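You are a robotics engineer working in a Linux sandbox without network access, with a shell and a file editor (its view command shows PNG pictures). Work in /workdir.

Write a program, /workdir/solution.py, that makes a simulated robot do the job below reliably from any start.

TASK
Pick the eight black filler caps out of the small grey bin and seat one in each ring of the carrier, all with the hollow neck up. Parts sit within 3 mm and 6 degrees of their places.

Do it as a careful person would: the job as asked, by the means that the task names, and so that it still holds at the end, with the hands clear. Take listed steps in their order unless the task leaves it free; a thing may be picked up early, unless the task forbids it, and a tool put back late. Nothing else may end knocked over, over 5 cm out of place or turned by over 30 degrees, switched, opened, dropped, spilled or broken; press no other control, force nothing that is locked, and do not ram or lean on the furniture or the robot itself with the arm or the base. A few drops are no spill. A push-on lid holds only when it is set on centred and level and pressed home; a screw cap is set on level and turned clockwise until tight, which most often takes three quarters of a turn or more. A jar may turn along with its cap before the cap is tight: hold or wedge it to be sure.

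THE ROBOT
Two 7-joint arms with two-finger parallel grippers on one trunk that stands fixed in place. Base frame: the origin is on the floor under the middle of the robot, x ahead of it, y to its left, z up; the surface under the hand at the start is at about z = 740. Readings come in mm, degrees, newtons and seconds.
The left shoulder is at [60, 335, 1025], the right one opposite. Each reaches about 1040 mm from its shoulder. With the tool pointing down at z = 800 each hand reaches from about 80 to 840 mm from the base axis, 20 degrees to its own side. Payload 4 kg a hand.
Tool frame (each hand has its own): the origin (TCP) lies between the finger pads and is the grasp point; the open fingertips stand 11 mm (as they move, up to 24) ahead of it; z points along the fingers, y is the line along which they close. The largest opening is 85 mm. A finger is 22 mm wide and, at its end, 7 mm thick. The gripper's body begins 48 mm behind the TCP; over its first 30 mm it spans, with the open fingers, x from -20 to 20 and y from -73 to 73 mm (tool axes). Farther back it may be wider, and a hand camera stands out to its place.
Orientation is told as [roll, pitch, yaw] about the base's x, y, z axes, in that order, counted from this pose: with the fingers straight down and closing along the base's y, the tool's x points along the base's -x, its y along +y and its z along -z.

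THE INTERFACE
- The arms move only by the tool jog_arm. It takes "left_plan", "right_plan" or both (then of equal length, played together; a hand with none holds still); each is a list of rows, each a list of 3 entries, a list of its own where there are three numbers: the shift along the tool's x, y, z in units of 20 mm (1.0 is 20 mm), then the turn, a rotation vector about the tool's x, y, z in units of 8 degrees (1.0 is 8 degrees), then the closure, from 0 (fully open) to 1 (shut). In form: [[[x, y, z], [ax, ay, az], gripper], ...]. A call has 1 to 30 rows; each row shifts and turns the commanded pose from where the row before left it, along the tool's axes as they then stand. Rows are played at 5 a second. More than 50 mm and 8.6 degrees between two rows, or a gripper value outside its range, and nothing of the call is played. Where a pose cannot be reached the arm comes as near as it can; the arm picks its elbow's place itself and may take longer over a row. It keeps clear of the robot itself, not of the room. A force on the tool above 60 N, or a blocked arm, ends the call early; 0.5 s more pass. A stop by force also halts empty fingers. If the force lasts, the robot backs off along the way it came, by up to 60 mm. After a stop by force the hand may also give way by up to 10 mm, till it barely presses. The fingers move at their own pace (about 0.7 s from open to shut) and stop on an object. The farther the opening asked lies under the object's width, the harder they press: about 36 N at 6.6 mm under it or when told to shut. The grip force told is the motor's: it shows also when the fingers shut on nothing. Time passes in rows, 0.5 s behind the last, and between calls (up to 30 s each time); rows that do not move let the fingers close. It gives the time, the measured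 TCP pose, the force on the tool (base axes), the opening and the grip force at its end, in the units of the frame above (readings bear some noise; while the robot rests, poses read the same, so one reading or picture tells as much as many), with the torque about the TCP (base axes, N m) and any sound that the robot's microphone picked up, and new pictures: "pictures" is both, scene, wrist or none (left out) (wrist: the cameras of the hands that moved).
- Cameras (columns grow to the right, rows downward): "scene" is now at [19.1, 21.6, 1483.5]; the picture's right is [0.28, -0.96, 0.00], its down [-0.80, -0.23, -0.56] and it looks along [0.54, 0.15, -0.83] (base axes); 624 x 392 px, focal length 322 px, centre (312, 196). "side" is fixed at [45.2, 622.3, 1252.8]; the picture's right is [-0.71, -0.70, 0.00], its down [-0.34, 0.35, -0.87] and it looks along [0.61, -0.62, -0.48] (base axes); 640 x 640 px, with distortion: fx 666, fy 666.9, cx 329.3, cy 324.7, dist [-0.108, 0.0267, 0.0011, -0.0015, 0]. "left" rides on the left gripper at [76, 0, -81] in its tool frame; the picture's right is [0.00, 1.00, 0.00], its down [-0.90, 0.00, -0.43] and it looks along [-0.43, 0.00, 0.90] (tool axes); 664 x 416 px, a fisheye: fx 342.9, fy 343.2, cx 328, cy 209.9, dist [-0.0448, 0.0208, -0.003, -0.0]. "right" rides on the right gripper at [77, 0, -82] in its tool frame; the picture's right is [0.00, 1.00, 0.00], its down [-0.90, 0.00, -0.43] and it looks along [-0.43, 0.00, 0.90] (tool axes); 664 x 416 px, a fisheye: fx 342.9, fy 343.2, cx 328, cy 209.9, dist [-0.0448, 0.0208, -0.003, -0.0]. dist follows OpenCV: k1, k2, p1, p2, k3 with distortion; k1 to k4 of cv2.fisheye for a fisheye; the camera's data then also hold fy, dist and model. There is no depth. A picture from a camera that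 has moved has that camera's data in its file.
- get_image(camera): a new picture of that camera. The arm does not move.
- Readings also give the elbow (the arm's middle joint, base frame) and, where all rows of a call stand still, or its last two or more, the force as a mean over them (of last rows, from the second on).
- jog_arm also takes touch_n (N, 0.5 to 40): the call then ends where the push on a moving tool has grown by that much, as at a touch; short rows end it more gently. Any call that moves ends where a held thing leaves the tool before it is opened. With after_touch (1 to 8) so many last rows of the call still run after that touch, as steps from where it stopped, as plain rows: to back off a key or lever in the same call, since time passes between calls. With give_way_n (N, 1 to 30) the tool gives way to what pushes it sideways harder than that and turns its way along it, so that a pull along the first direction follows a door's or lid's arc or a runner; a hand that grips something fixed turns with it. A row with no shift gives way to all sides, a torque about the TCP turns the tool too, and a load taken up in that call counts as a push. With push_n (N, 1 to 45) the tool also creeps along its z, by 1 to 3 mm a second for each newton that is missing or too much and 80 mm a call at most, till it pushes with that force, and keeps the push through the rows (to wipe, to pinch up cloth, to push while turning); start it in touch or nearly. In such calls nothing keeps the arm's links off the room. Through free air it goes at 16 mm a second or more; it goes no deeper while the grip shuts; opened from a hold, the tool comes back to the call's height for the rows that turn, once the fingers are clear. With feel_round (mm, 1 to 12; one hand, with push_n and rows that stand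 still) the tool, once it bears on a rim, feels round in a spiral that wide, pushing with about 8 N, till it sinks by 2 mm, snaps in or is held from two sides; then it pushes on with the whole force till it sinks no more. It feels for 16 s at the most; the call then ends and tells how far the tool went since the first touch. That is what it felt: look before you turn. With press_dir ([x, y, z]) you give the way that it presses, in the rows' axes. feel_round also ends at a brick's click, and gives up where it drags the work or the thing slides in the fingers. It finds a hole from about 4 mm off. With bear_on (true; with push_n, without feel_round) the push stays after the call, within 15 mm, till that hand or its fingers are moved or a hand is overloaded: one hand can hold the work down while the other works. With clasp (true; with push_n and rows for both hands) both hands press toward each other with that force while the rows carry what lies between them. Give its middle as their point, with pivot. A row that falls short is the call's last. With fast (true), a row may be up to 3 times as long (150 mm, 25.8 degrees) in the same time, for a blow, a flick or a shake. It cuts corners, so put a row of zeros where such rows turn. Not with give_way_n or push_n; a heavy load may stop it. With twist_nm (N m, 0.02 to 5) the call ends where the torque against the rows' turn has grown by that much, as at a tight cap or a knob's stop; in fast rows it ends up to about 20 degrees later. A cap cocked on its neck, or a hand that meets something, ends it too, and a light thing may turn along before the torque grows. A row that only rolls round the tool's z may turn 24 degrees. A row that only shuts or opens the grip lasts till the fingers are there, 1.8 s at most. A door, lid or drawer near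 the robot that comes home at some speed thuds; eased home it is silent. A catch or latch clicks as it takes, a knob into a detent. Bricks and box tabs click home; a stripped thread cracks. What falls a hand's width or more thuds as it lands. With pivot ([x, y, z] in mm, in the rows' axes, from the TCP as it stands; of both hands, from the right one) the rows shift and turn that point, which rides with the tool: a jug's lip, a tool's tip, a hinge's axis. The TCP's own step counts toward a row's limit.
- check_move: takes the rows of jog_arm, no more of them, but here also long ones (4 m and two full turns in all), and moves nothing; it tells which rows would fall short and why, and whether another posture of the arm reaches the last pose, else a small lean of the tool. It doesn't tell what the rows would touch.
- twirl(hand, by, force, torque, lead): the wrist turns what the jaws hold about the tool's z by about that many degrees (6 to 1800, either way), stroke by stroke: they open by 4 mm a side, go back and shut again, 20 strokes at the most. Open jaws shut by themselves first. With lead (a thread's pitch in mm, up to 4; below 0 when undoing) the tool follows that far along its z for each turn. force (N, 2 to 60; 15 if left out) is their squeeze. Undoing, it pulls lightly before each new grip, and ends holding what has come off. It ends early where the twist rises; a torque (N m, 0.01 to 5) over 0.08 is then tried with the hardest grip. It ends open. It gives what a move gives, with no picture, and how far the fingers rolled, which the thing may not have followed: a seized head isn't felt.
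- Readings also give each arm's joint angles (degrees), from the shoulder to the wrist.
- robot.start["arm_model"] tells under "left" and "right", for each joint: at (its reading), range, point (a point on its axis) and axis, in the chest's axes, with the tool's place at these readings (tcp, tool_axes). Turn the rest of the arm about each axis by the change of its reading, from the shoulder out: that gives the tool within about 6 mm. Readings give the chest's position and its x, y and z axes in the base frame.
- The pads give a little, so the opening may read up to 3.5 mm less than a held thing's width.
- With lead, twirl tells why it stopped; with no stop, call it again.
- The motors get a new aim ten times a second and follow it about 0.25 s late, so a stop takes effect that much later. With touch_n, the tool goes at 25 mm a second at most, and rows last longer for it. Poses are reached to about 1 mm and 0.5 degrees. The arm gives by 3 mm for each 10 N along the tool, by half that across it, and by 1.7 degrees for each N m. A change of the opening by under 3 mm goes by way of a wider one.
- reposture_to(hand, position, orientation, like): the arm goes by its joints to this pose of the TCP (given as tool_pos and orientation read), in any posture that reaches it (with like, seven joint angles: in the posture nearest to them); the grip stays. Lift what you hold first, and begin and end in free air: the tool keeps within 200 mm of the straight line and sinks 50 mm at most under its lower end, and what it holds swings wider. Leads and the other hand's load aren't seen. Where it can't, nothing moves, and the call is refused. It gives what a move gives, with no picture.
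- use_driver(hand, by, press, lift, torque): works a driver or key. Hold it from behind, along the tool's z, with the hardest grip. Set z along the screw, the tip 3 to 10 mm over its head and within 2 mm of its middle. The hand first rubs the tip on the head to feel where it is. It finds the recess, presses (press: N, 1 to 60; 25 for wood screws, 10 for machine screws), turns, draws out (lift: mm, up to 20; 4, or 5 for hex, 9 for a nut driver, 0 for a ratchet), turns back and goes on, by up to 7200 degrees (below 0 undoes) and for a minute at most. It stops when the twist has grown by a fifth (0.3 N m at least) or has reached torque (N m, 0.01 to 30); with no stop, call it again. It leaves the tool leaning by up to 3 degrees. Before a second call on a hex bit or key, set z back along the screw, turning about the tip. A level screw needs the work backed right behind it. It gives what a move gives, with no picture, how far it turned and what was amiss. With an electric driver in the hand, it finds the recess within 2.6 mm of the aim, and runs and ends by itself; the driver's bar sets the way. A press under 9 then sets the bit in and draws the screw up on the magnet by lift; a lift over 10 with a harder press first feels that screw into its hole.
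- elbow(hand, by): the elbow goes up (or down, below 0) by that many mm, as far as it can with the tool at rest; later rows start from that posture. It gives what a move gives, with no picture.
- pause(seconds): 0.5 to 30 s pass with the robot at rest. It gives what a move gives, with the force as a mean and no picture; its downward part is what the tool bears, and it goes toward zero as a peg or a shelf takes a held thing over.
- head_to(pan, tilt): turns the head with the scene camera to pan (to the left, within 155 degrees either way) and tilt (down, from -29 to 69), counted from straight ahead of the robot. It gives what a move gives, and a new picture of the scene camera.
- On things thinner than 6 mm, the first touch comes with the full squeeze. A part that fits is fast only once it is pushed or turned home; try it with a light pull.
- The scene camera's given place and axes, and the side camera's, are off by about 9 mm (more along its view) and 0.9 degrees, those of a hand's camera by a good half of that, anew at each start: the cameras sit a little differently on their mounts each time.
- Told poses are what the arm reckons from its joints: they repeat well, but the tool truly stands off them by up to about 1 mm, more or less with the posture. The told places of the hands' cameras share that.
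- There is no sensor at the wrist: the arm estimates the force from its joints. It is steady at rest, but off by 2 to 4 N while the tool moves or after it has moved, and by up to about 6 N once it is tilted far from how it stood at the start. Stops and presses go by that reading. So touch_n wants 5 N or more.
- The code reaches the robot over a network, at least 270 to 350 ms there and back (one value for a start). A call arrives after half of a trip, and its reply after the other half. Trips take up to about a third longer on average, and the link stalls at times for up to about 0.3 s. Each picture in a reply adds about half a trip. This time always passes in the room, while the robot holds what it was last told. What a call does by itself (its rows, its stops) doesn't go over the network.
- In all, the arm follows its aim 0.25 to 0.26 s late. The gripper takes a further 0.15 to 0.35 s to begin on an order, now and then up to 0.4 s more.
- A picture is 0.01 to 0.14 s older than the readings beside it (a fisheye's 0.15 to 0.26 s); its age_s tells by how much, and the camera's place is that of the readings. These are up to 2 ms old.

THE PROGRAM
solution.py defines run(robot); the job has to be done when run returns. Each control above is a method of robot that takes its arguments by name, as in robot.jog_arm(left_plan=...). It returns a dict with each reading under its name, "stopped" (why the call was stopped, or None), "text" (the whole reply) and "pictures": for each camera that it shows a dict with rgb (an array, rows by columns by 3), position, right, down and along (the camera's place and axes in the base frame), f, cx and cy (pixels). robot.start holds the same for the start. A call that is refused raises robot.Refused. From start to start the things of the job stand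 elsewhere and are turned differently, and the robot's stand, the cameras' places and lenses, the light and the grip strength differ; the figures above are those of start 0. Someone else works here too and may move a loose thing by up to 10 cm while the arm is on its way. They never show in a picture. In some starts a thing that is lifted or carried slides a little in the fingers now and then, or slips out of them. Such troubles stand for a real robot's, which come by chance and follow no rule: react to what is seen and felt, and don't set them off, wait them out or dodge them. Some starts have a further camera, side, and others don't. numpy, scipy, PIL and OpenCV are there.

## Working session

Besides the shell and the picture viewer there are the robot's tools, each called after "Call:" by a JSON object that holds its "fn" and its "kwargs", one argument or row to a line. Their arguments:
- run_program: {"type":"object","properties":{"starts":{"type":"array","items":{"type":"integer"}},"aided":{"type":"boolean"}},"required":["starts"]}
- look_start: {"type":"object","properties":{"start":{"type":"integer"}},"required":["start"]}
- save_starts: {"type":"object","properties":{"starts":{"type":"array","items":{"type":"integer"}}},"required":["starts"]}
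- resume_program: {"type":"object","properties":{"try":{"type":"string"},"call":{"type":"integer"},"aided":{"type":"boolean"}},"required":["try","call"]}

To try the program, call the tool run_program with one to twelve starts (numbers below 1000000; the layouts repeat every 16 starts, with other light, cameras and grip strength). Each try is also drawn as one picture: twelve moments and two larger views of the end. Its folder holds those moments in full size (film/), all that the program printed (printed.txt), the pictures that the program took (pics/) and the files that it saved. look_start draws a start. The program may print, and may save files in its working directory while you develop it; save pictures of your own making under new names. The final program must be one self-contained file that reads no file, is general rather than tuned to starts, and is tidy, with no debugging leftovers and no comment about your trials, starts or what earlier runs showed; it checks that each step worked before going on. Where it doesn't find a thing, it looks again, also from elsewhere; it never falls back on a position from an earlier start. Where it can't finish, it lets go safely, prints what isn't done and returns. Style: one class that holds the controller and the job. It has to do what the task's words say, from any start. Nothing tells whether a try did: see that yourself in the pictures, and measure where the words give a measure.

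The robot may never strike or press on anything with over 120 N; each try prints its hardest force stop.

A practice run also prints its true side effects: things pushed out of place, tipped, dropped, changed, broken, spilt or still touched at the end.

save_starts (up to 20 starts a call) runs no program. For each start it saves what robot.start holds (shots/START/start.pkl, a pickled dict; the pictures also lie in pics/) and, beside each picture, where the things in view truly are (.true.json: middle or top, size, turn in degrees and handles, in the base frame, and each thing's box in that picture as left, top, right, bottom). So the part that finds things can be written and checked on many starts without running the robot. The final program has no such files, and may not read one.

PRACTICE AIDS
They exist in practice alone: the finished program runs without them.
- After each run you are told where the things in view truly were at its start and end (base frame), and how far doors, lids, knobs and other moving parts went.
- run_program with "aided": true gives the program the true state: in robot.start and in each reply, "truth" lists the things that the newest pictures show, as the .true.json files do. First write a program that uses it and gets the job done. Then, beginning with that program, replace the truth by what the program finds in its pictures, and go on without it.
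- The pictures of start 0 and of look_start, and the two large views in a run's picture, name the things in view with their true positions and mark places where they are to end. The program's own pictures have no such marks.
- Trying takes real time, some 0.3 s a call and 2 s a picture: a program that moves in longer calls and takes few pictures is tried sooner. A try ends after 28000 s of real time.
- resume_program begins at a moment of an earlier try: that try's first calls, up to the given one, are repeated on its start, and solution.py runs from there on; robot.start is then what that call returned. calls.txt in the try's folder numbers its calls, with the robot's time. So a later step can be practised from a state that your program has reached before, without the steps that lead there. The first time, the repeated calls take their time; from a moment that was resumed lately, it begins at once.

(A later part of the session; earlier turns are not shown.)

View /workdir/v/a.png

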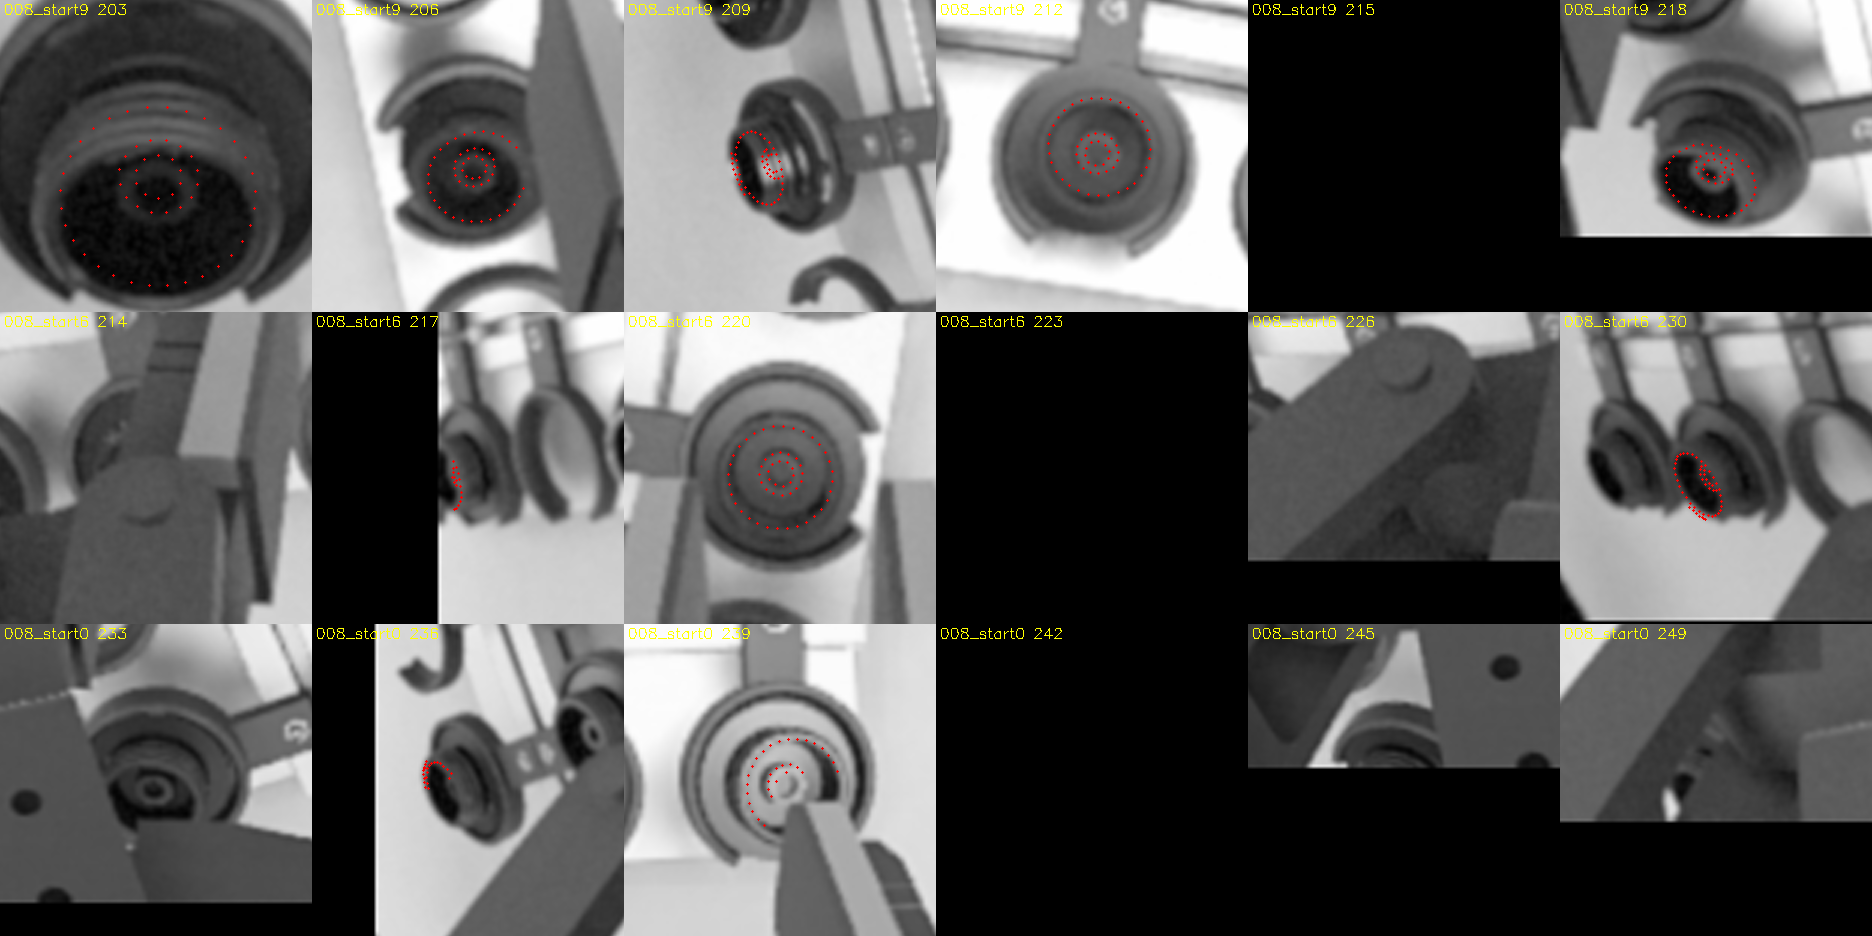

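```bash
cd /workdir && wc -l src/*.py && cat src/p1_base.py
```

```text
  642 src/p1_base.py
  245 src/p2_see.py
  510 src/p3_do.py
 1397 total
"""Seat eight filler caps, neck up, in the rings of a carrier.

The hand cameras are calibrated on the finger pads and on the things in view.
Carrier, bin and caps are found by fitting their outlines to the pictures.
A cap that lies neck up is taken by the neck. Any other is taken by the flange
or the rib and turned over by passing it to the other hand.

Lengths are in mm, angles in degrees, and poses are 4 x 4 matrices.
"""

import warnings
from types import SimpleNamespace

import cv2
import numpy as np
from scipy import ndimage
from scipy.spatial.distance import cdist
from scipy.spatial.transform import Rotation

HANDS = ("left", "right")
OTHER = {"left": "right", "right": "left"}
SIDE = {"left": 1.0, "right": -1.0}
POINTING_DOWN = np.diag([-1.0, 1.0, -1.0, 1.0])
FULL_OPENING = 85.0
ROUGH_TABLE_Z = 740.0
TRAVEL_HEIGHT = 145.0  # of the TCP over the table
APPROACH = 50.0  # from the last look at a cap to the grasp
STANDOFF = 70.0  # between the hands before and after a cap is passed on
ARM_GAP = 185.0  # between the middle lines of the two arms
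PLAIN = 0.55  # the least score of an outline that is really there
MOST_TROUBLES = 4

# A cap's frame: origin in its middle, z toward the neck's mouth, x along the rib.
CAP_END = 17.5
FLANGE_R, FLANGE_LOW, FLANGE_HIGH = 26.7, -8.7, -3.6
NECK_R, MOUTH_R, MOUTH_Z = 18.9, 15.3, 16.7
BOSS_R, BORE_R, BOSS_Z = 6.5, 3.85, 7.45  # the small tube inside the neck
# How a cap can lie (on its mouth, its rib or its side): lean, height of its middle, yaws.
RESTS = ((180.0, 17.5, [0]), (18.4, 17.5, range(0, 360, 30)), (113.0, 23.4, range(0, 360, 20)))

# The carrier's frame: origin under its middle, x along the rows.
RINGS = np.array([(x, y) for y in (-64.0, 64.0) for x in (-120.0, -40.0, 40.0, 120.0)])
RING_R, RING_WALL_R, LEDGE_R = 33.4, 29.2, 23.7
RING_LOW, LEDGE_Z, RING_HIGH = 48.8, 53.7, 63.0
SEAT_Z = 63.0  # of a seated cap's middle

BIN_HALF, BIN_HIGH, BIN_WALL, BIN_FLOOR = 150.0, 60.0, 3.0, 5.0

# Ways to hold a cap. The pads meet it at the height contact and reach past that by depth.
# The hand comes from the neck's side (facing 180) or the rib's, with this opening, at one
# of the spins about the cap's axis and one of the tilts about its own closing line.
NECK = SimpleNamespace(width=38.2, opening=51.0, facing=180.0, contact=9.0, depth=6.5,
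                       spins=range(0, 360, 15), tilts=range(-30, 31, 10), cost=0.0)
FLANGE = SimpleNamespace(width=53.8, opening=63.0, facing=0.0, contact=-6.0, depth=13.0,
                         spins=range(0, 360, 15), tilts=range(-90, 91, 10), cost=4.0)
RIB = SimpleNamespace(width=6.0, opening=20.0, facing=0.0, contact=-13.0, depth=2.5,
                      spins=(0, 180), tilts=range(-20, 21, 10), cost=12.0)

# Where a hand surveys the table from: x, y toward its own side, and yaw.
LOOKOUTS = ((610, 190, 180), (520, 260, 110), (690, 90, 180), (640, 400, 160), (380, 150, 180))

# By how much a fit may shift a thing along x, y, z and turn it about them.
FIXED = (1e-4,) * 6
MOUNT_PLAY = (5.0, 5.0, 8.0, 0.7, 0.7, 0.7)
LYING_PLAY = (5.0, 5.0, 0.3, 0.7, 0.7, 20.0)
STANDING_PLAY = (2.0, 2.0, 0.2, 0.02, 0.02, 1.0)
HELD_PLAY = (0.3, 0.3, 0.3, 0.1, 0.1, 0.1)
SLID_PLAY = (1.0, 0.5, 1.0, 0.5, 2.0, 0.5)
SEATED_PLAY = (2.0, 2.0, 1.0, 2.0, 2.0, 1e-4)

# The part of the table that is mapped, as cells.
CELL = 3.0
MAP_X, MAP_Y = np.arange(101.0, 1100.0, CELL), np.arange(-810.0, 810.0, CELL)


# --- Poses -------------------------------------------------------------------

def unit(v):
    return v / np.maximum(np.linalg.norm(v, axis=-1, keepdims=True), 1e-9)


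def shift(x=0.0, y=0.0, z=0.0):
    """Translations; the arguments may be arrays."""
    offset = np.stack(np.broadcast_arrays(x, y, z), -1)
    pose = np.tile(np.eye(4), offset.shape[:-1] + (1, 1))
    pose[..., :3, 3] = offset
    return pose


def turn(x=0.0, y=0.0, z=0.0):
    """Rotations by rotation vectors; the arguments may be arrays."""
    vector = np.stack(np.broadcast_arrays(x, y, z), -1)
    pose = np.tile(np.eye(4), vector.shape[:-1] + (1, 1))
    matrices = Rotation.from_rotvec(vector.reshape(-1, 3), degrees=True).as_matrix()
    pose[..., :3, :3] = matrices.reshape(vector.shape + (3,))
    return pose


def turn_between(a, b):
    """The rotation vector, in the axes of a, that turns pose a into pose b."""
    return Rotation.from_matrix(a[:3, :3].T @ b[:3, :3]).as_rotvec(degrees=True)


def to_world(pose, points):
    return points @ np.swapaxes(pose[..., :3, :3], -1, -2) + pose[..., None, :3, 3]


def to_local(pose, points):
    return (points - pose[:3, 3]) @ pose[:3, :3]


def distance(a, b):
    return np.linalg.norm(a[..., :3, 3] - b[..., :3, 3], axis=-1)


def axis_angle(a, b):
    """The angle between the z axes of two poses."""
    return np.degrees(np.arccos(np.clip((a[..., :3, 2] * b[..., :3, 2]).sum(-1), -1, 1)))


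def aligned(pose, like):
    """A pose turned about its own z so that it is as near as can be to another."""
    return pose @ turn(z=np.degrees(np.arctan2(like[:3, 0] @ pose[:3, 1], like[:3, 0] @ pose[:3, 0])))


def combinations(*values):
    return [grid.ravel() for grid in np.meshgrid(*values, indexing="ij")]


def straight_path(start, goal, step):
    """Poses from start (left out) to goal, at most step mm and 8 degrees apart."""
    rotation = turn_between(start, goal)
    count = max(1.0, distance(start, goal) / step, np.linalg.norm(rotation) / 8.0)
    part = np.linspace(0.0, 1.0, int(np.ceil(count)) + 1)[1:]
    path = start @ turn(*np.outer(rotation, part))
    path[:, :3, 3] = start[:3, 3] + np.outer(part, goal[:3, 3] - start[:3, 3])
    return path


def roll_pitch_yaw(pose):
    with warnings.catch_warnings():
        warnings.simplefilter("ignore")  # gimbal lock does no harm here
        return Rotation.from_matrix((pose @ POINTING_DOWN)[:3, :3]).as_euler("xyz", degrees=True)


# --- The arms ----------------------------------------------------------------

def arm_model(start, hand):
    """An arm's joint axes and tool pose in the base frame, at the start's angles."""
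    model = start["arm_model"][hand]
    chest = shift(*start["chest position"])
    chest[:3, :3] = np.transpose(start["chest axes"])
    tool = shift(*model["tcp"])
    tool[:3, :3] = Rotation.from_matrix(np.transpose(model["tool_axes"])).as_matrix()
    axes = unit(np.array(model["axis"]) @ chest[:3, :3].T)
    limits = np.array(model["range"])
    limits[3, 0] += 12.0  # a stretched elbow has no reach to spare
    return SimpleNamespace(
        at=np.array(model["at"]), limits=limits, tool=chest @ tool,
        points=to_world(chest, np.array(model["point"])), axes=axes,
        crosses=[np.cross(np.eye(3), axis) for axis in axes])


def forward(arm, angles):
    """Tool poses, joint places and joint axes for rows of joint angles."""
    change = np.radians(angles - arm.at)[..., None, None]
    link = np.tile(np.eye(4), (len(angles), 1, 1))
    points, axes = [], []
    for i, cross in enumerate(arm.crosses):
        points.append(link[:, :3, :3] @ arm.points[i] + link[:, :3, 3])
        axes.append(link[:, :3, :3] @ arm.axes[i])
        link[:, :3, :3] = link[:, :3, :3] @ (
            np.eye(3) + np.sin(change[:, i]) * cross + (1 - np.cos(change[:, i])) * (cross @ cross))
        link[:, :3, 3] = points[-1] - link[:, :3, :3] @ arm.points[i]
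    return link @ arm.tool, np.stack(points, 1), np.stack(axes, 1)


def inverse(arm, goals, angles, rounds, elbow_up=False):
    """Joint angles for tool poses by least joint motion, and what is left short."""
    for _ in range(rounds):
        tools, points, axes = forward(arm, angles)
        twist = Rotation.from_matrix(goals[:, :3, :3] @ np.swapaxes(tools[:, :3, :3], 1, 2))
        error = np.hstack([(goals - tools)[:, :3, 3] / 300, twist.as_rotvec()])
        columns = np.concatenate([np.cross(axes, tools[:, None, :3, 3] - points) / 300, axes], 2)
        if elbow_up:
            columns[:, 2] = 0
        normal = np.swapaxes(columns, 1, 2) @ columns + 1e-3 * np.eye(6)
        step = (columns @ np.linalg.solve(normal, error[..., None]))[..., 0]
        angles = angles + np.degrees(step / np.maximum(1, 2 * np.abs(step).max(1, keepdims=True)))
    return angles, 300 * np.linalg.norm(error, axis=1)


def joint_room(arm, angles):
    """How far the joint nearest to an end of its range is from it."""
    return np.minimum(angles - arm.limits[:, 0], arm.limits[:, 1] - angles).min(-1)


def arm_points(arm, angles):
    """Points along the middle line of an arm and at its camera, for rows of joint angles."""
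    tools, points, _ = forward(arm, angles)
    joints = [points[:, 1], points[:, 3], points[:, 5], tools[:, :3, 3],
              (tools @ shift(70, 0, -92))[:, :3, 3]]
    return np.hstack([np.linspace(a, b, 6, axis=1) for a, b in zip(joints, joints[1:])])


def postures(arm, goals):
    """Elbow-up joint angles for tool poses, and their joint room (-99: out of reach)."""
    length = np.linalg.norm(arm.tool[:3, 3] - arm.points[5])
    wrist = goals[:, :3, 3] - length * goals[:, :3, 2] - arm.points[1]
    angles = np.tile([0.0, 45.0, 0.0, 75.0, 0.0, 65.0, 0.0], (len(goals), 1))
    angles[:, 0] = np.degrees(np.arctan2(wrist[:, 1], wrist[:, 0])) * arm.axes[0, 2]
    tools = forward(arm, angles)[0]
    across = goals[:, :3, 0]
    angles[:, 6] = (np.sign(arm.axes[6] @ arm.tool[:3, 2]) * np.degrees(np.arctan2(
        (across * tools[:, :3, 1]).sum(1), (across * tools[:, :3, 0]).sum(1))))
    angles, short = inverse(arm, goals, angles, 14, elbow_up=True)
    angles = (angles + 180) % 360 - 180
    return angles, np.where(short < 1.0, joint_room(arm, angles), -99.0)


# --- Shapes ------------------------------------------------------------------
# A shape is made of upright tubes (x, y, low z, high z, inner r, outer r) and of
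# boxes (low corner, high corner). Its edges are rows of a point and a tangent.

def shape(tubes=(), boxes=(), edges=(), flanks=(), mouth=None, boss=None):
    boxes = np.array(boxes, float).reshape(-1, 2, 3)
    size = max([np.linalg.norm(np.abs(box).max(0)) for box in boxes]
               + [np.hypot(np.hypot(x, y) + outer, max(-low, high))
                  for x, y, low, high, _, outer in tubes])
    return SimpleNamespace(tubes=list(tubes), boxes=boxes, edges=list(edges), flanks=flanks,
                           mouth=mouth, boss=boss, size=size)


def circle(x, y, z, radius, count, first=0.0, last=360.0):
    angle = np.radians(first + (last - first) * (np.arange(count) + 0.5) / count)
    cos, sin = np.cos(angle), np.sin(angle)
    return np.stack([x + radius * cos, y + radius * sin, z + 0 * cos, -sin, cos, 0 * cos], 1)


def segment(start, end, count):
    start, end = np.array(start, float), np.array(end, float)
    part = (np.arange(count)[:, None] + 0.5) / count
    return np.hstack([start + part * (end - start), np.tile(unit(end - start), (count, 1))])


def cap_shape():
    rims = [(FLANGE_LOW, FLANGE_R), (FLANGE_HIGH, FLANGE_R), (15.4, NECK_R), (17.0, 17.7)]
    return shape(
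        tubes=[(0, 0, FLANGE_LOW, FLANGE_HIGH, 0, FLANGE_R), (0, 0, FLANGE_HIGH, 3, 0, 18.2),
               (0, 0, 3, 15.4, 0, NECK_R), (0, 0, 15.4, 17.0, 0, 17.7)],
        edges=[circle(0, 0, z, radius, 48) for z, radius in rims],
        flanks=[(FLANGE_LOW, FLANGE_HIGH, FLANGE_R, 2), (4, 14, NECK_R, 4)],
        mouth=circle(0, 0, MOUTH_Z, MOUTH_R, 32),
        boss=np.vstack([circle(0, 0, BOSS_Z, BOSS_R, 16) * (1, 1, 1, -1, -1, -1),
                        circle(0, 0, BOSS_Z, BORE_R, 10)]))


def carrier_shape():
    tubes, edges = [], []
    rims = [(RING_LOW, RING_R), (RING_LOW, LEDGE_R), (LEDGE_Z, LEDGE_R),
            (RING_HIGH, RING_WALL_R), (RING_HIGH, RING_R)]
    for x, y in RINGS:
        gap = 90 * np.sign(y)
        tubes += [(x, y, RING_LOW, LEDGE_Z, LEDGE_R, RING_R),
                  (x, y, LEDGE_Z, RING_HIGH, RING_WALL_R, RING_R)]
        edges += [circle(x, y, z, radius, 24, gap + 48, gap + 312) for z, radius in rims]
    arms = [((x - 11, -33, 46), (x + 11, 33, 57)) for x in RINGS[:4, 0]]
    return shape(tubes, arms, edges)


def bin_shape():
    outer, inner, boxes = BIN_HALF, BIN_HALF - BIN_WALL, []
    for low, high in ((-outer, -inner), (inner, outer)):
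        boxes += [((low, -outer, 0), (high, outer, BIN_HIGH)),
                  ((-outer, low, 0), (outer, high, BIN_HIGH))]
    ends = np.array([(inner, 15 - inner, BIN_HIGH), (inner, inner - 15, BIN_HIGH)])
    mouth = np.vstack([segment(*to_world(turn(z=yaw), ends), 40) for yaw in (0, 90, 180, 270)])
    return shape(boxes=boxes + [((-outer, -outer, 0), (outer, outer, BIN_FLOOR))], mouth=mouth)


def fingertip(opening):
    """How far the fingertips stand ahead of the TCP: they swing on links."""
    return 11.0 + 0.93 * (np.sqrt(57.1 ** 2 - (opening / 2 - 4.9) ** 2) - 43.0)


def gripper_shape(opening):
    """Pads, their backs, the knuckles and the links, then the body."""
    tip, boxes = fingertip(opening), []
    for half, inner, outer, near, far in ((11, 0, 6.5, 0, 38), (7.5, 6.5, 13.5, 6, 42),
                                          (14, 0, 33, 41, 58), (20, -3, 31, 56, 75)):
        inner, outer = opening / 2 + inner, opening / 2 + outer
        boxes += [((-half, inner, tip - far), (half, outer, tip - near)),
                  ((-half, -outer, tip - far), (half, -inner, tip - near))]
    return shape([(0, 0, -150, -78, 0, 42)], boxes + [((-20, -73, -90), (20, 73, -48))])


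def pads_shape(opening):
    tip, edges = fingertip(opening), []
    for y in (-opening / 2, opening / 2):
        edges += [segment((-6, y, tip), (6, y, tip), 12),
                  segment((-11, y, tip - 5), (-11, y, tip - 33), 20)]
    return shape(boxes=gripper_shape(opening).boxes[:2], edges=edges)


def hand_spheres(opening):
    """Spheres (x, y, z, radius) in the tool frame that outline the hand and its camera."""
    spheres = []
    for low, high in gripper_shape(opening).boxes:
        for x, y in zip(*combinations((low[0], high[0]), (low[1], high[1]))):
            spheres += [(x, y, z, 0) for z in np.linspace(low[2], high[2], 7)]
        for x in (low[0], high[0]):
            count = int((high[1] - low[1]) / 7) + 2
            spheres += [(x, y, high[2], 0) for y in np.linspace(low[1], high[1], count)[1:-1]]
    spheres += [(0, 0, z, 48) for z in range(-100, -320, -35)]
    spheres += [(80, 0, -92, 32), (50, 0, -115, 25), (-50, 0, -115, 30),
                (52, -25, -165, 30), (52, 25, -165, 30)]
    return np.array(spheres, float)


CAP, CARRIER, BIN = cap_shape(), carrier_shape(), bin_shape()
CARRIER_BASE = shape(boxes=[((-165, -100, 0), (165, 100, 6)), ((-150, -20, 6), (150, 20, 46))])
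CAP_BULK = shape([(0, 0, -CAP_END, FLANGE_LOW, 0, 21)] + CAP.tubes)


def grasp_pose(grip, tilt):
    """The tool's pose in a cap's frame; tilted, the pads' low corners keep their height."""
    aside = 6.0 * np.sin(np.radians(tilt))
    return (shift(z=grip.contact) @ turn(y=grip.facing + tilt)
< truncated lines 334-337 >
...cked_off(tools, length):
    """Tools moved as steeply upward as is possible at right angles to their closing line."""
    closing = tools[..., :3, 1]
    way = unit((0.0, 0.0, 1.0) - closing * closing[..., 2:])
    return shift(*np.moveaxis(length * way, -1, 0)) @ tools


def thing(form, pose):
    return SimpleNamespace(form=form, pose=pose, views=[])


def gap_to(form, pose, points):
    """The signed distance from points to a shape."""
    local = to_local(pose, points)
    gap = np.full(points.shape[:-1], np.inf)
    for x, y, low, high, inner, outer in form.tubes:
        radius = np.hypot(local[..., 0] - x, local[..., 1] - y)
        across = np.maximum(radius - outer, inner - radius) if inner else radius - outer
        along = np.maximum(low - local[..., 2], local[..., 2] - high)
        gap = np.minimum(gap, np.hypot(np.maximum(across, 0), np.maximum(along, 0))
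                         + np.minimum(np.maximum(across, along), 0))
    for low, high in form.boxes:
        out = np.maximum(low - local, local - high)
        gap = np.minimum(gap, np.linalg.norm(np.maximum(out, 0), axis=-1)
                         + np.minimum(out.max(-1), 0))
    return gap


def sight_meets(form, pose, eye, points, limit=np.inf, grow=0.0):
    """Which lines of sight meet a shape; with limit=1, only before they reach the points."""
    eye = to_local(pose, eye)
    sight = to_local(pose, points) - eye
    sight[np.abs(sight) < 1e-6] = 1e-6
    met = np.zeros(len(sight), bool)
    if (np.linalg.norm(np.cross(eye, unit(sight)), axis=1) > form.size + 2 * grow).all():
        return met
    for x, y, low, high, inner, outer in form.tubes:
        ends = (np.array([[low - grow], [high + grow]]) - eye[2]) / sight[:, 2]
        enter, leave = np.maximum(ends.min(0), 0), np.minimum(ends.max(0), limit)
        origin = eye[:2] - (x, y)
        a, b = (sight[:, :2] ** 2).sum(1), sight[:, :2] @ origin
        at = np.stack([np.minimum(np.maximum(-b / a, enter), leave), enter, leave])
        radius = np.sqrt(np.abs(a * at * at + 2 * b * at + origin @ origin))
        met |= (enter <= leave) & (radius[0] <= outer + grow) & (radius.max(0) >= inner - grow)
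    for low, high in form.boxes:
        first, second = (low - grow - eye) / sight, (high + grow - eye) / sight
        met |= (np.maximum(np.minimum(first, second).max(1), 0)
                <= np.minimum(np.maximum(first, second).min(1), limit))
    return met


def outline(form, pose, eye):
    """A shape's edges as seen from eye: points, and normals from dark to light.

    inside marks those within the silhouette, and trust tells how sharp each is.
    """
    eye, edges = to_local(pose, eye), [np.zeros((0, 6))] + form.edges
    for low, high, radius, count in form.flanks:
        spread = np.arccos(radius / max(np.hypot(*eye[:2]), radius))
        for angle in np.arctan2(eye[1], eye[0]) + np.array([-spread, spread]):
            x, y = radius * np.cos(angle), radius * np.sin(angle)
            edges.append(segment((x, y, low), (x, y, high), count))
    parts = [np.vstack(edges)]
    if form.mouth is not None and eye[2] - form.mouth[0, 2] > 0.3 * np.linalg.norm(eye):
        parts.append(form.mouth)
        if form.boss is not None:
            at_mouth = form.boss[:, :2] + eye[:2] * (MOUTH_Z - BOSS_Z) / (eye[2] - BOSS_Z)
            parts.append(form.boss[np.linalg.norm(at_mouth, axis=1) < MOUTH_R - 2])
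    edges = np.vstack(parts)
    part = np.repeat(range(len(parts)), [len(each) for each in parts])
    points, inside = edges[:, :3], part > 0
    normals = unit(np.cross(points - eye, edges[:, 3:]))
    ahead = sight_meets(form, shift(), eye, points + 0.3 * normals)
    behind = sight_meets(form, shift(), eye, points - 0.3 * normals)
    normals[ahead & ~inside] *= -1
    trust = np.ones(len(points))
    if form.boss is not None:  # the mouth's edge is rounded, and wanders with the light
        trust[part == 1] = 0.05
    return selected(SimpleNamespace(points=to_world(pose, points), normals=normals @ pose[:3, :3].T,
                                    inside=inside, trust=trust), (ahead != behind) | inside)


def selected(edges, keep):
    return SimpleNamespace(**{name: values[keep] for name, values in vars(edges).items()})


# --- Pictures ----------------------------------------------------------------

def project(view, points):
    """Pixels of points in a fisheye view."""
    local = to_local(view.pose, points)
    radius = np.maximum(np.hypot(local[..., 0], local[..., 1]), 1e-9)
    angle = np.minimum(np.arctan2(radius, local[..., 2]), 1.6)
    bent = angle * np.polyval(view.lens, angle * angle)
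    return local[..., :2] * (bent / radius)[..., None] * view.focal + view.centre


def sights(view, pixels):
    """Points 1 mm from the camera on the lines of sight of pixels."""
    flat = (pixels - view.centre) / view.focal
    angle = bent = np.maximum(np.linalg.norm(flat, axis=-1, keepdims=True), 1e-9)
    for _ in range(5):
        angle = bent / np.polyval(view.lens, angle * angle)
    return to_world(view.pose, np.hstack([flat * np.sin(angle) / bent, np.cos(angle)]))


def sample(image, pixels):
    """An image's values at pixels; 0 outside it."""
    flat = pixels.reshape(-1, 2)
    rows = np.vstack([flat, np.zeros((-len(flat) % 256 + 256, 2))]).astype(np.float32)
    values = cv2.remap(image, rows.reshape(-1, 256, 2), None, cv2.INTER_LINEAR)
    return values.ravel()[:len(flat)].reshape(pixels.shape[:-1])


def coarse_mask(view, test):
    """A picture-sized mask from a test of the line of sight of every fourth pixel."""
    height, width = view.grey.shape
    rows, columns = combinations(np.arange(1.5, height, 4), np.arange(1.5, width, 4))
    mask = test(sights(view, np.stack([columns, rows], 1))).reshape(len(np.unique(rows)), -1)
    return cv2.resize(mask.astype(np.float32), (width, height))


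def nearest_edges(view, edges, reach):
    """The rising edge across each outline point, within reach pixels.

    Gives its offset in pixels, its contrast, and the pixels per mm along the normal.
    """
    points, normals = edges.points, edges.normals
    pixels = project(view, points)
    tangents = unit(np.cross(normals, points - view.pose[:3, 3]))
    along = unit(project(view, points + tangents) - pixels)
    across = along[:, ::-1] * (-1, 1)
    scale = ((project(view, points + normals) - pixels) * across).sum(1)
    across *= np.sign(scale)[:, None]
    steps = np.arange(-reach - 1, reach + 1.1, 0.5)
    line = pixels[:, None] + across[:, None] * steps[:, None]
    profile = sum(sample(view.grey, line + side * along[:, None]) for side in (-1, 0, 1)) / 3
    slope, steps = profile[:, 2:] - profile[:, :-2], steps[1:-1]
    best = np.argmax((slope * np.exp(-0.5 * (steps / reach) ** 2))[:, 1:-1], 1) + 1
    before, peak, after = (slope[np.arange(len(best)), best + i] for i in (-1, 0, 1))
    fine = np.clip((before - after) / np.minimum(before - 2 * peak + after, -1e-6), -2, 2) / 4
    level = profile[np.arange(len(best)), best + 1]
    return steps[best] + fine, peak / (np.abs(level) + 12), np.abs(scale)


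def edge_score(view, edges, width, moves=None):
    """How plainly, up to 1, the picture turns from dark to light at edges, for each of moves."""
    points = edges.points if moves is None else edges.points + moves[:, None]
    inner = sample(view.grey, project(view, points - width * edges.normals))
    outer = sample(view.grey, project(view, points + width * edges.normals))
    return np.clip((outer - inner) / (outer + inner + 24) / 0.3, -0.5, 1)


def map_points(z):
    return np.stack(np.broadcast_arrays(MAP_X[:, None], MAP_Y, z), -1)


def best_match(layer, pattern, yaws):
    """Slide and turn pattern(x, y) over a map: the best score, x, y and yaw."""
    span = np.arange(-75, 76) * CELL
    grid = np.stack(np.broadcast_arrays(span[:, None], span, 0.0), -1)
    matches = []
    for yaw in yaws:
        local = to_local(turn(z=yaw), grid)
        kernel = pattern(local[..., 0], local[..., 1]).astype(np.float32)
        kernel /= np.where(kernel > 0, (kernel > 0).sum(), (kernel < 0).sum())
        score = cv2.filter2D(layer.astype(np.float32), -1, kernel.astype(np.float32),
                             borderType=cv2.BORDER_CONSTANT)
        i, j = np.unravel_index(score.argmax(), score.shape)
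        matches.append((score[i, j], MAP_X[i], MAP_Y[j], yaw))
    return max(matches)


def carrier_pattern(x, y):
    """1 on the carrier's rings and arms, -1 on the light ground beside them."""
    radius = np.min([np.hypot(x - ring_x, y - ring_y) for ring_x, ring_y in RINGS], 0)
    from_arm = np.min([np.abs(x - ring_x) for ring_x in RINGS[:4, 0]], 0)
    dark = ((radius > LEDGE_R) & (radius < RING_R) & (np.abs(y) < 88)
            | (from_arm < 9) & (np.abs(y) < 33))
    light = (radius > RING_R + 4) & (radius < RING_R + 14) & ((from_arm > 15) | (np.abs(y) > 64))
    return dark * 1.0 - light


def bin_pattern(x, y):
    """1 just inside the bin's rim, -1 just outside it."""
    out = np.maximum(np.abs(x), np.abs(y)) - BIN_HALF
    return ((out < 0) & (out > -60)) * 1.0 - ((out > 0) & (out < 30))


def camera_pose(picture):
    pose = shift(*picture["position"])
    axes = np.transpose([picture["right"], picture["down"], picture["along"]])
    pose[:3, :3] = Rotation.from_matrix(axes).as_matrix()
    return pose


def in_sight(view, points, things=(), but=None):
    """Which points lie in the picture, with no hand or dark thing in line with them."""
    pixels = project(view, points)
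    seen = ((pixels > 4) & (pixels < np.array(view.grey.shape[::-1]) - 5)).all(1)
    seen &= np.linalg.norm(pixels - view.centre, axis=1) < 0.53 * view.grey.shape[1]
    for item in [*view.hands, *view.held.values(), *things]:
        if item is not but and seen.any():
            limit, grow = (1.0, 0.0) if item.form is BIN else (np.inf, 1.5)
            seen[seen] = ~sight_meets(item.form, item.pose, view.pose[:3, 3], points[seen],
                                      limit, grow)
    return seen


def visible_outline(view, item, things=()):
    edges = outline(item.form, item.pose, view.pose[:3, 3])
    if all(item.form is not form for form in (CAP, CARRIER, BIN)):
        return edges
    seen = in_sight(view, edges.points, things, item)
    if item.form is CAP:
        seen[edges.inside] = in_sight(view, edges.points[edges.inside], but=item)
    return selected(edges, seen)


def support(views, item, things=(), width=1.2):
    """The mean edge scores of a thing's silhouette and of its inside, and their point counts."""
    scores, inside = [], []
    for view in views:
        edges = visible_outline(view, item, things)
        pixel = distance(view.pose, item.pose) / view.focal[0]
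        scores.append(edge_score(view, edges, max(width, 1.5 * pixel)))
        inside.append(edges.inside)
    scores, inside = np.concatenate(scores), np.concatenate(inside)
    return SimpleNamespace(rim=scores[~inside].sum() / max((~inside).sum(), 1),
                           mouth=scores[inside].sum() / max(inside.sum(), 1),
                           both=scores.sum() / max(len(scores), 25),
                           count=(~inside).sum(), mouth_count=inside.sum())


def edge_rates(frame, edges):
    """How far edges move along their normals for small shifts and turns of a frame."""
    normals = edges.normals @ frame[:3, :3]
    return np.hstack([normals, np.radians(np.cross(to_local(frame, edges.points), normals))])


def mapped(view, image, z):
    """An image laid on the plane at height z, and where that is not hidden by a hand."""
    if view.clear is None:
        view.clear = coarse_mask(view, lambda points: in_sight(view, points))
        view.clear = cv2.erode(view.clear, np.ones((5, 5)))
    pixels = project(view, map_points(z))
    return sample(image, pixels), sample(view.clear, pixels) > 0.99


def cell_of(points):
    cells = np.rint((points[..., :2] - (MAP_X[0], MAP_Y[0])) / CELL).astype(int)
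    return (np.clip(cells[..., 0], 0, len(MAP_X) - 1), np.clip(cells[..., 1], 0, len(MAP_Y) - 1))


def disc(outer, inner=-1.0):
    span = np.arange(-int(outer / CELL), int(outer / CELL) + 1) * CELL
    radius = np.hypot(span[:, None], span)
    return ((radius <= outer) & (radius > inner)).astype(np.uint8)


def dark_spots(view, z):
    """Places at height z where something dark of a cap's size is seen, the plainest first."""
    level, seen = mapped(view, np.log(view.grey + 12), z)
    means, enough = [], True
    for kernel in (disc(20), disc(43, 33)):
        kernel = kernel / kernel.sum()
        share = cv2.filter2D(seen.astype(np.float32), -1, kernel)
        means.append(cv2.filter2D(level * seen, -1, kernel) / np.maximum(share, 0.1))
        enough &= share > 0.6
    contrast = (means[1] - means[0]) * enough
    peaks = (contrast > 0.3) & (contrast == ndimage.maximum_filter(contrast, 13))
    spots = map_points(z)[peaks]
    middle = np.minimum(means[0] + 0.65 * contrast, np.log(0.55 * np.percentile(view.grey, 80)))
    plain = np.ones(len(spots), bool)
    for radii, sign, least in (((6, 11, 15), -1, 0.85), ((38,), 1, 0.65)):
        cells = cell_of(spots[:, None] + np.vstack([circle(0, 0, 0, r, 24)[:, :3] for r in radii]))
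        agree = seen[cells] & (sign * (level[cells] - middle[peaks][:, None]) > 0)
        plain &= agree.sum(1) > least * seen[cells].sum(1)
    return spots[plain][np.argsort(-contrast[peaks][plain])]


def grain(view, points, first, second):
    """The picture's slope at points along two directions, as a complex number, squared."""
    def slope(step):
        ahead, behind = (sample(view.grey, project(view, points + s * step)) for s in (1, -1))
        return np.log((ahead + 12) / (behind + 12))

    return (slope(first) + 1j * slope(second)) ** 2


def rib_seen(views, pose):
    """How plainly, up to 1, a cap's back shows a straight rib, and the rib's turn from its x."""
    x, y = combinations(*[np.arange(-15, 15.1, 0.75)] * 2)
    points = to_world(pose, shift(x, y, FLANGE_LOW - 4)[np.hypot(x, y) < 15, :3, 3])
    slopes = np.concatenate([grain(view, points[in_sight(view, points)], *pose[:3, :2].T)
                             for view in views])
    return (abs(slopes.sum()) / (np.abs(slopes).sum() + 1e-6),
            np.degrees(np.angle(slopes.sum())) / 2 + 90)


def traced(views, item, things=(), inside_only=False):
    """How plainly, up to 1, edges run along an outline, whichever side is the darker one."""
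    scores = []
    for view in views:
        edges = visible_outline(view, item, things)
        edges = selected(edges, edges.inside | (not inside_only))
        along = unit(np.cross(edges.normals, edges.points - view.pose[:3, 3]))
        slopes = np.array([grain(view, edges.points + aside * edges.normals, edges.normals, along)
                           for aside in (-1.2, 0, 1.2)])
        scores += list(slopes.real.sum(0) / (np.abs(slopes).sum(0) + 0.02))
    return np.sum(scores) / max(len(scores), 20)
```

```bash
cd /workdir && cat src/p2_see.py
```

```text
# --- The job -----------------------------------------------------------------

class CapSeater:
    """Looks, plans and moves. A step that goes wrong raises RuntimeError."""

    def __init__(self, robot):
        self.robot, self.now = robot, robot.start
        self.arms = {hand: arm_model(robot.start, hand) for hand in HANDS}
        self.mounts = {
            hand: np.linalg.inv(self.tool(hand)) @ camera_pose(robot.start["pictures"][hand])
            for hand in HANDS}
        self.closure = dict.fromkeys(HANDS, 0.0)
        self.held = {}  # hand: its grip, and the cap's pose in its tool frame
        self.table_z = ROUGH_TABLE_Z
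        self.carrier = self.bin = None
        self.caps, self.filled, self.views = [], set(), []
        self.table_seen = np.zeros((len(MAP_X), len(MAP_Y)), bool)
        self.other_seen = self.table_seen.copy()
        self.free_room = np.full(self.table_seen.shape, np.inf)
        self.calibrated = self.surveyed = False
        self.regrips = 0  # caps put down since the last one was seated
        self.misses = []  # tool poses at which a grasp or a move failed

    # Readings and pictures

    def tool(self, hand):
        pose = shift(*self.now[hand + "_tool_pos"])
        pose[:3, :3] = Rotation.from_euler("xyz", self.now[hand + "_orientation"],
                                           degrees=True).as_matrix()
        return pose @ POINTING_DOWN

    def opening(self, hand):
        return self.now[hand + "_gripper_width"]

    def angles(self, hand):
        return np.array(self.now[hand + "_joint angles"])

    def view_of(self, hand, picture):
        rgb = picture["rgb"].astype(np.float32)
        red, green, blue = cv2.split(np.log(cv2.GaussianBlur(rgb, (0, 0), 2.0) + 8))
        hands = [thing(gripper_shape(self.opening(each)), self.tool(each)) for each in HANDS]
        held = {each: thing(CAP, self.tool(each) @ hold.pose) for each, hold in self.held.items()}
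        return SimpleNamespace(
            hand=hand, tool=self.tool(hand), pose=self.tool(hand) @ self.mounts[hand],
            opening=self.opening(hand), hands=hands, held=held,
            clear=None, spots=None,
            focal=np.array([picture["f"], picture["fy"]]),
            centre=np.array([picture["cx"], picture["cy"]]),
            lens=np.append(picture["dist"][3::-1], 1.0),
            grey=cv2.GaussianBlur(rgb.mean(2), (0, 0), 0.6), green=green - (red + blue) / 2)

    def look(self, hand):
        self.take(self.robot.pause(seconds=0.5))
        view = self.view_of(hand, self.robot.get_image(camera=hand)["pictures"][hand])
        self.views = self.views[-7:] + [view]
        return view

    # Fitting outlines

    def seat_pose(self, ring):
        return self.carrier.pose @ shift(*RINGS[ring], SEAT_Z)

    def things(self):
        seated = [thing(CAP, self.seat_pose(ring)) for ring in self.filled]
        return [item for item in (self.carrier, self.bin) if item] + self.caps + seated

    def adjust(self, fits, reaches, things=(), axes=None, mounts=False):
        """Move things, and with mounts the cameras, till their outlines lie on the edges seen.

        fits holds a thing, its views and its play: by how much it may shift and turn
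        along axes. Edges are sought within each of reaches (pixels) in turn.
        """
        play = np.ravel([each for _, _, each in fits] + [MOUNT_PLAY if mounts else FIXED] * 2)
        moved = np.zeros(len(play))
        axes = turn() if axes is None else shift(*-axes[:3, 3]) @ axes
        for reach in reaches:
            normal, pull = np.diag(play ** -2), -moved * play ** -2
            frames = [shift(*item.pose[:3, 3]) @ axes for item, _, _ in fits]
            for slot, (item, views, _) in enumerate(fits):
                for view in views:
                    edges = visible_outline(view, item, things)
                    if len(edges.points) == 0:
                        continue
                    offset, contrast, scale = nearest_edges(view, edges, reach)
                    weight = (edges.trust * np.clip(contrast / 0.15, 0, 1) ** 2
                              / (1 + (offset / (0.4 * reach)) ** 2) ** 2)
                    rows = np.zeros((len(offset), len(fits) + 2, 6))
                    rows[:, slot] = edge_rates(frames[slot], edges)
                    rows[:, HANDS.index(view.hand) - 2] = -edge_rates(view.pose, edges)
                    rows = rows.reshape(len(offset), -1) * scale[:, None]
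                    normal += rows.T @ (rows * weight[:, None])
                    pull += rows.T @ (offset * weight)
            step = np.linalg.solve(normal, pull)
            moved += step
            steps = [shift(*each[:3]) @ turn(*each[3:]) for each in step.reshape(-1, 6)]
            for (item, _, _), frame, each in zip(fits, frames, steps):
                item.pose = frame @ each @ np.linalg.inv(frame) @ item.pose
            if mounts:
                for hand, each in zip(HANDS, steps[-2:]):
                    self.remount(hand, self.mounts[hand] @ each, [v for f in fits for v in f[1]])

    def remount(self, hand, mount, views=()):
        self.mounts[hand] = mount
        for view in self.views + list(views):
            if view.hand == hand:
                view.pose, view.clear = view.tool @ mount, None

    def find_pads(self, hand):
        """Shift a hand's camera so that its open pads are where the pictures show them."""
        views = [view for view in self.views if view.hand == hand]
        view = SimpleNamespace(**vars(views[-1]))
        view.grey = np.max([each.grey for each in views], 0)
        pads = thing(pads_shape(view.opening), view.tool)
        best = np.zeros(3)
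        for step in (3.0, 0.75):
            edges = outline(pads.form, pads.pose, view.pose[:3, 3])
            grid = best + step * np.transpose(combinations(*[range(-n, n + 1) for n in (5, 5, 8)]))
            scores = edge_score(view, edges, step * 0.8, -grid @ view.pose[:3, :3].T)
            best = grid[scores.mean(1).argmax()]
        self.remount(hand, self.mounts[hand] @ shift(*best), [view])
        return pads, [view], FIXED

    # Finding things

    def map_ground(self, view, z):
        """Where a view shows the table's colour on the plane at z, and where another."""
        green, seen = mapped(view, view.green, z)
        bright = mapped(view, view.grey, z)[0] > 0.3 * np.percentile(view.grey, 80)
        low, high = np.percentile(green[seen & bright], (5, 80))
        table = (green > (low + high) / 2) & bright
        return seen & table, seen & ~table

    def find_furniture(self, views, pads):
        """Find carrier and bin anew; tells whether both are plainly seen."""
        dark, rim, weights = 0, 0, np.full((2, 1, 1), 0.5)
        for view in views:
            grey, seen = mapped(view, view.grey, self.table_z + 58)
            table, other = self.map_ground(view, self.table_z + BIN_HIGH)
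            dark += seen * (grey < 0.45 * np.percentile(view.grey, 80))
            rim += other * 1.0 - table
            weights = weights + [seen, table | other]
        _, x, y, yaw = best_match(dark / weights[0], carrier_pattern, range(0, 180, 4))
        carrier = thing(CARRIER, shift(x, y, self.table_z) @ turn(z=yaw))
        rim = rim / weights[1] * (gap_to(CARRIER_BASE, carrier.pose, map_points(self.table_z)) > 20)
        _, x, y, yaw = best_match(rim, bin_pattern, range(0, 90, 4))
        box = thing(BIN, shift(x, y, self.table_z) @ turn(z=yaw))
        fits = [(item, views, (10, 10, 2, 0.1, 0.1, 4)) for item in (carrier, box)] + pads
        for reaches in ((12, 9, 6), (4, 3, 2, 2)):
            things = [carrier, box] + [thing(CAP, carrier.pose @ shift(*ring, SEAT_Z))
                                       for ring in RINGS if self.calibrated]
            self.adjust(fits, reaches, things, mounts=bool(pads))
        if min(traced(views, carrier, things), traced(views, box, things)) < PLAIN:
            return False
        self.carrier, self.bin = carrier, box
        return True

    def map_obstacles(self, view):
        """Whatever large thing hides the table, save carrier and bin, is kept away from."""
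        table, other = self.map_ground(view, self.table_z)
        points = map_points(self.table_z)[other]
        for form, item in ((BIN, self.bin), (CARRIER, self.carrier), (CARRIER_BASE, self.carrier)):
            other[other] = ~sight_meets(form, item.pose, view.pose[:3, 3], points, grow=8.0)
            points = map_points(self.table_z)[other]
        self.table_seen |= table
        self.other_seen |= other
        blocked = cv2.morphologyEx((self.other_seen & ~self.table_seen).astype(np.uint8),
                                   cv2.MORPH_OPEN, disc(39))
        self.free_room = CELL * ndimage.distance_transform_edt(1 - blocked)

    def floor_under(self, point):
        if np.abs(to_local(self.bin.pose, point)[:2]).max() < BIN_HALF:
            return self.table_z + BIN_FLOOR
        on_base = gap_to(CARRIER_BASE, self.carrier.pose, np.append(point[:2], self.table_z)) < 1
        return self.table_z + 6.0 * on_base

    def identify(self, point, views, things):
        """The cap that best explains the outlines near a point, or None."""
        offsets = np.transpose(combinations(np.arange(-12, 13, 3.0), np.arange(-12, 13, 3.0), [0]))
        trials = []
        for lean, height, yaws in RESTS:
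            ranking = []
            for yaw in yaws:
                pose = shift(*point[:2], self.floor_under(point) + height) @ turn(z=yaw) @ turn(lean)
                total, count = 0, 20
                for view in views:
                    edges = visible_outline(view, thing(CAP, pose), things)
                    scores = edge_score(view, edges, 2.2, offsets)
                    total, count = total + scores.sum(1), count + len(edges.points)
                ranking.append((total.max() / count, shift(*offsets[total.argmax()]) @ pose))
            trials += sorted(ranking, key=lambda trial: -trial[0])[:2]
        best, least = None, 0.66
        for _, pose in trials:
            cap = thing(CAP, pose)
            self.adjust([(cap, views, LYING_PLAY)], (5, 3, 2, 2), things)
            found = support(views, cap, things)
            if found.mouth_count > 10:
                face = traced(views, cap, inside_only=True)
            else:
                face = 0.9 * rib_seen(views, cap.pose)[0] if cap.pose[2, 2] < -0.9 else 0.7
            score = (found.rim * found.count / (found.count + 8) + 0.5 * (face - 0.7)
                     - 0.12 * (abs(cap.pose[2, 2]) < 0.7))
            if found.count >= 30 and score > least and traced(views[-1:], cap, things) > PLAIN:
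                best, least = cap, score
        if best:
            best.views = views
            if best.pose[2, 2] < -0.9:
                best.pose = best.pose @ turn(z=rib_seen(views, best.pose)[1])
        return best

    def spots_in(self, view):
        if view.spots is None:
            spots = dark_spots(view, self.table_z + 23)
            spots = spots[(self.free_room[cell_of(spots)] > 10)
                          & (np.linalg.norm(spots - view.pose[:3, 3], axis=1) < 600)]
            view.spots = spots[in_sight(view, spots, [self.carrier])]
        return view.spots

    def views_showing(self, point):
        """The newest views with a dark spot at a point."""
        return [view for view in self.views
                if (np.linalg.norm(self.spots_in(view) - point, axis=1) < 16).any()][-3:]

    def find_caps(self, view):
        """Bring the list of loose caps up to date with a view."""
        things = self.things()
        self.caps = [cap for cap in self.caps if distance(view.pose, cap.pose) > 400
                     or len(visible_outline(view, cap, things).points) < 55
                     or traced([view], cap, things) > 0.3]
        for spot in self.spots_in(view):
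            near = [cap for cap in self.caps if distance(cap.pose, shift(*spot)) < 33]
            if all(traced([view], cap, self.things()) < PLAIN for cap in near):
                self.learn_cap(spot, near)

    def learn_cap(self, spot, replaced):
        others = [item for item in self.things() if all(item is not cap for cap in replaced)]
        views = self.views_showing(spot)
        for some in [views] * bool(views) + [[view] for view in views[::-1] if len(views) > 1]:
            cap = self.identify(spot, some, others)
            if cap and traced(views[-1:], cap, others) > PLAIN:
                self.caps = [each for each in self.caps if distance(each.pose, cap.pose) > 33]
                self.caps.append(cap)
                return cap
        return None
```

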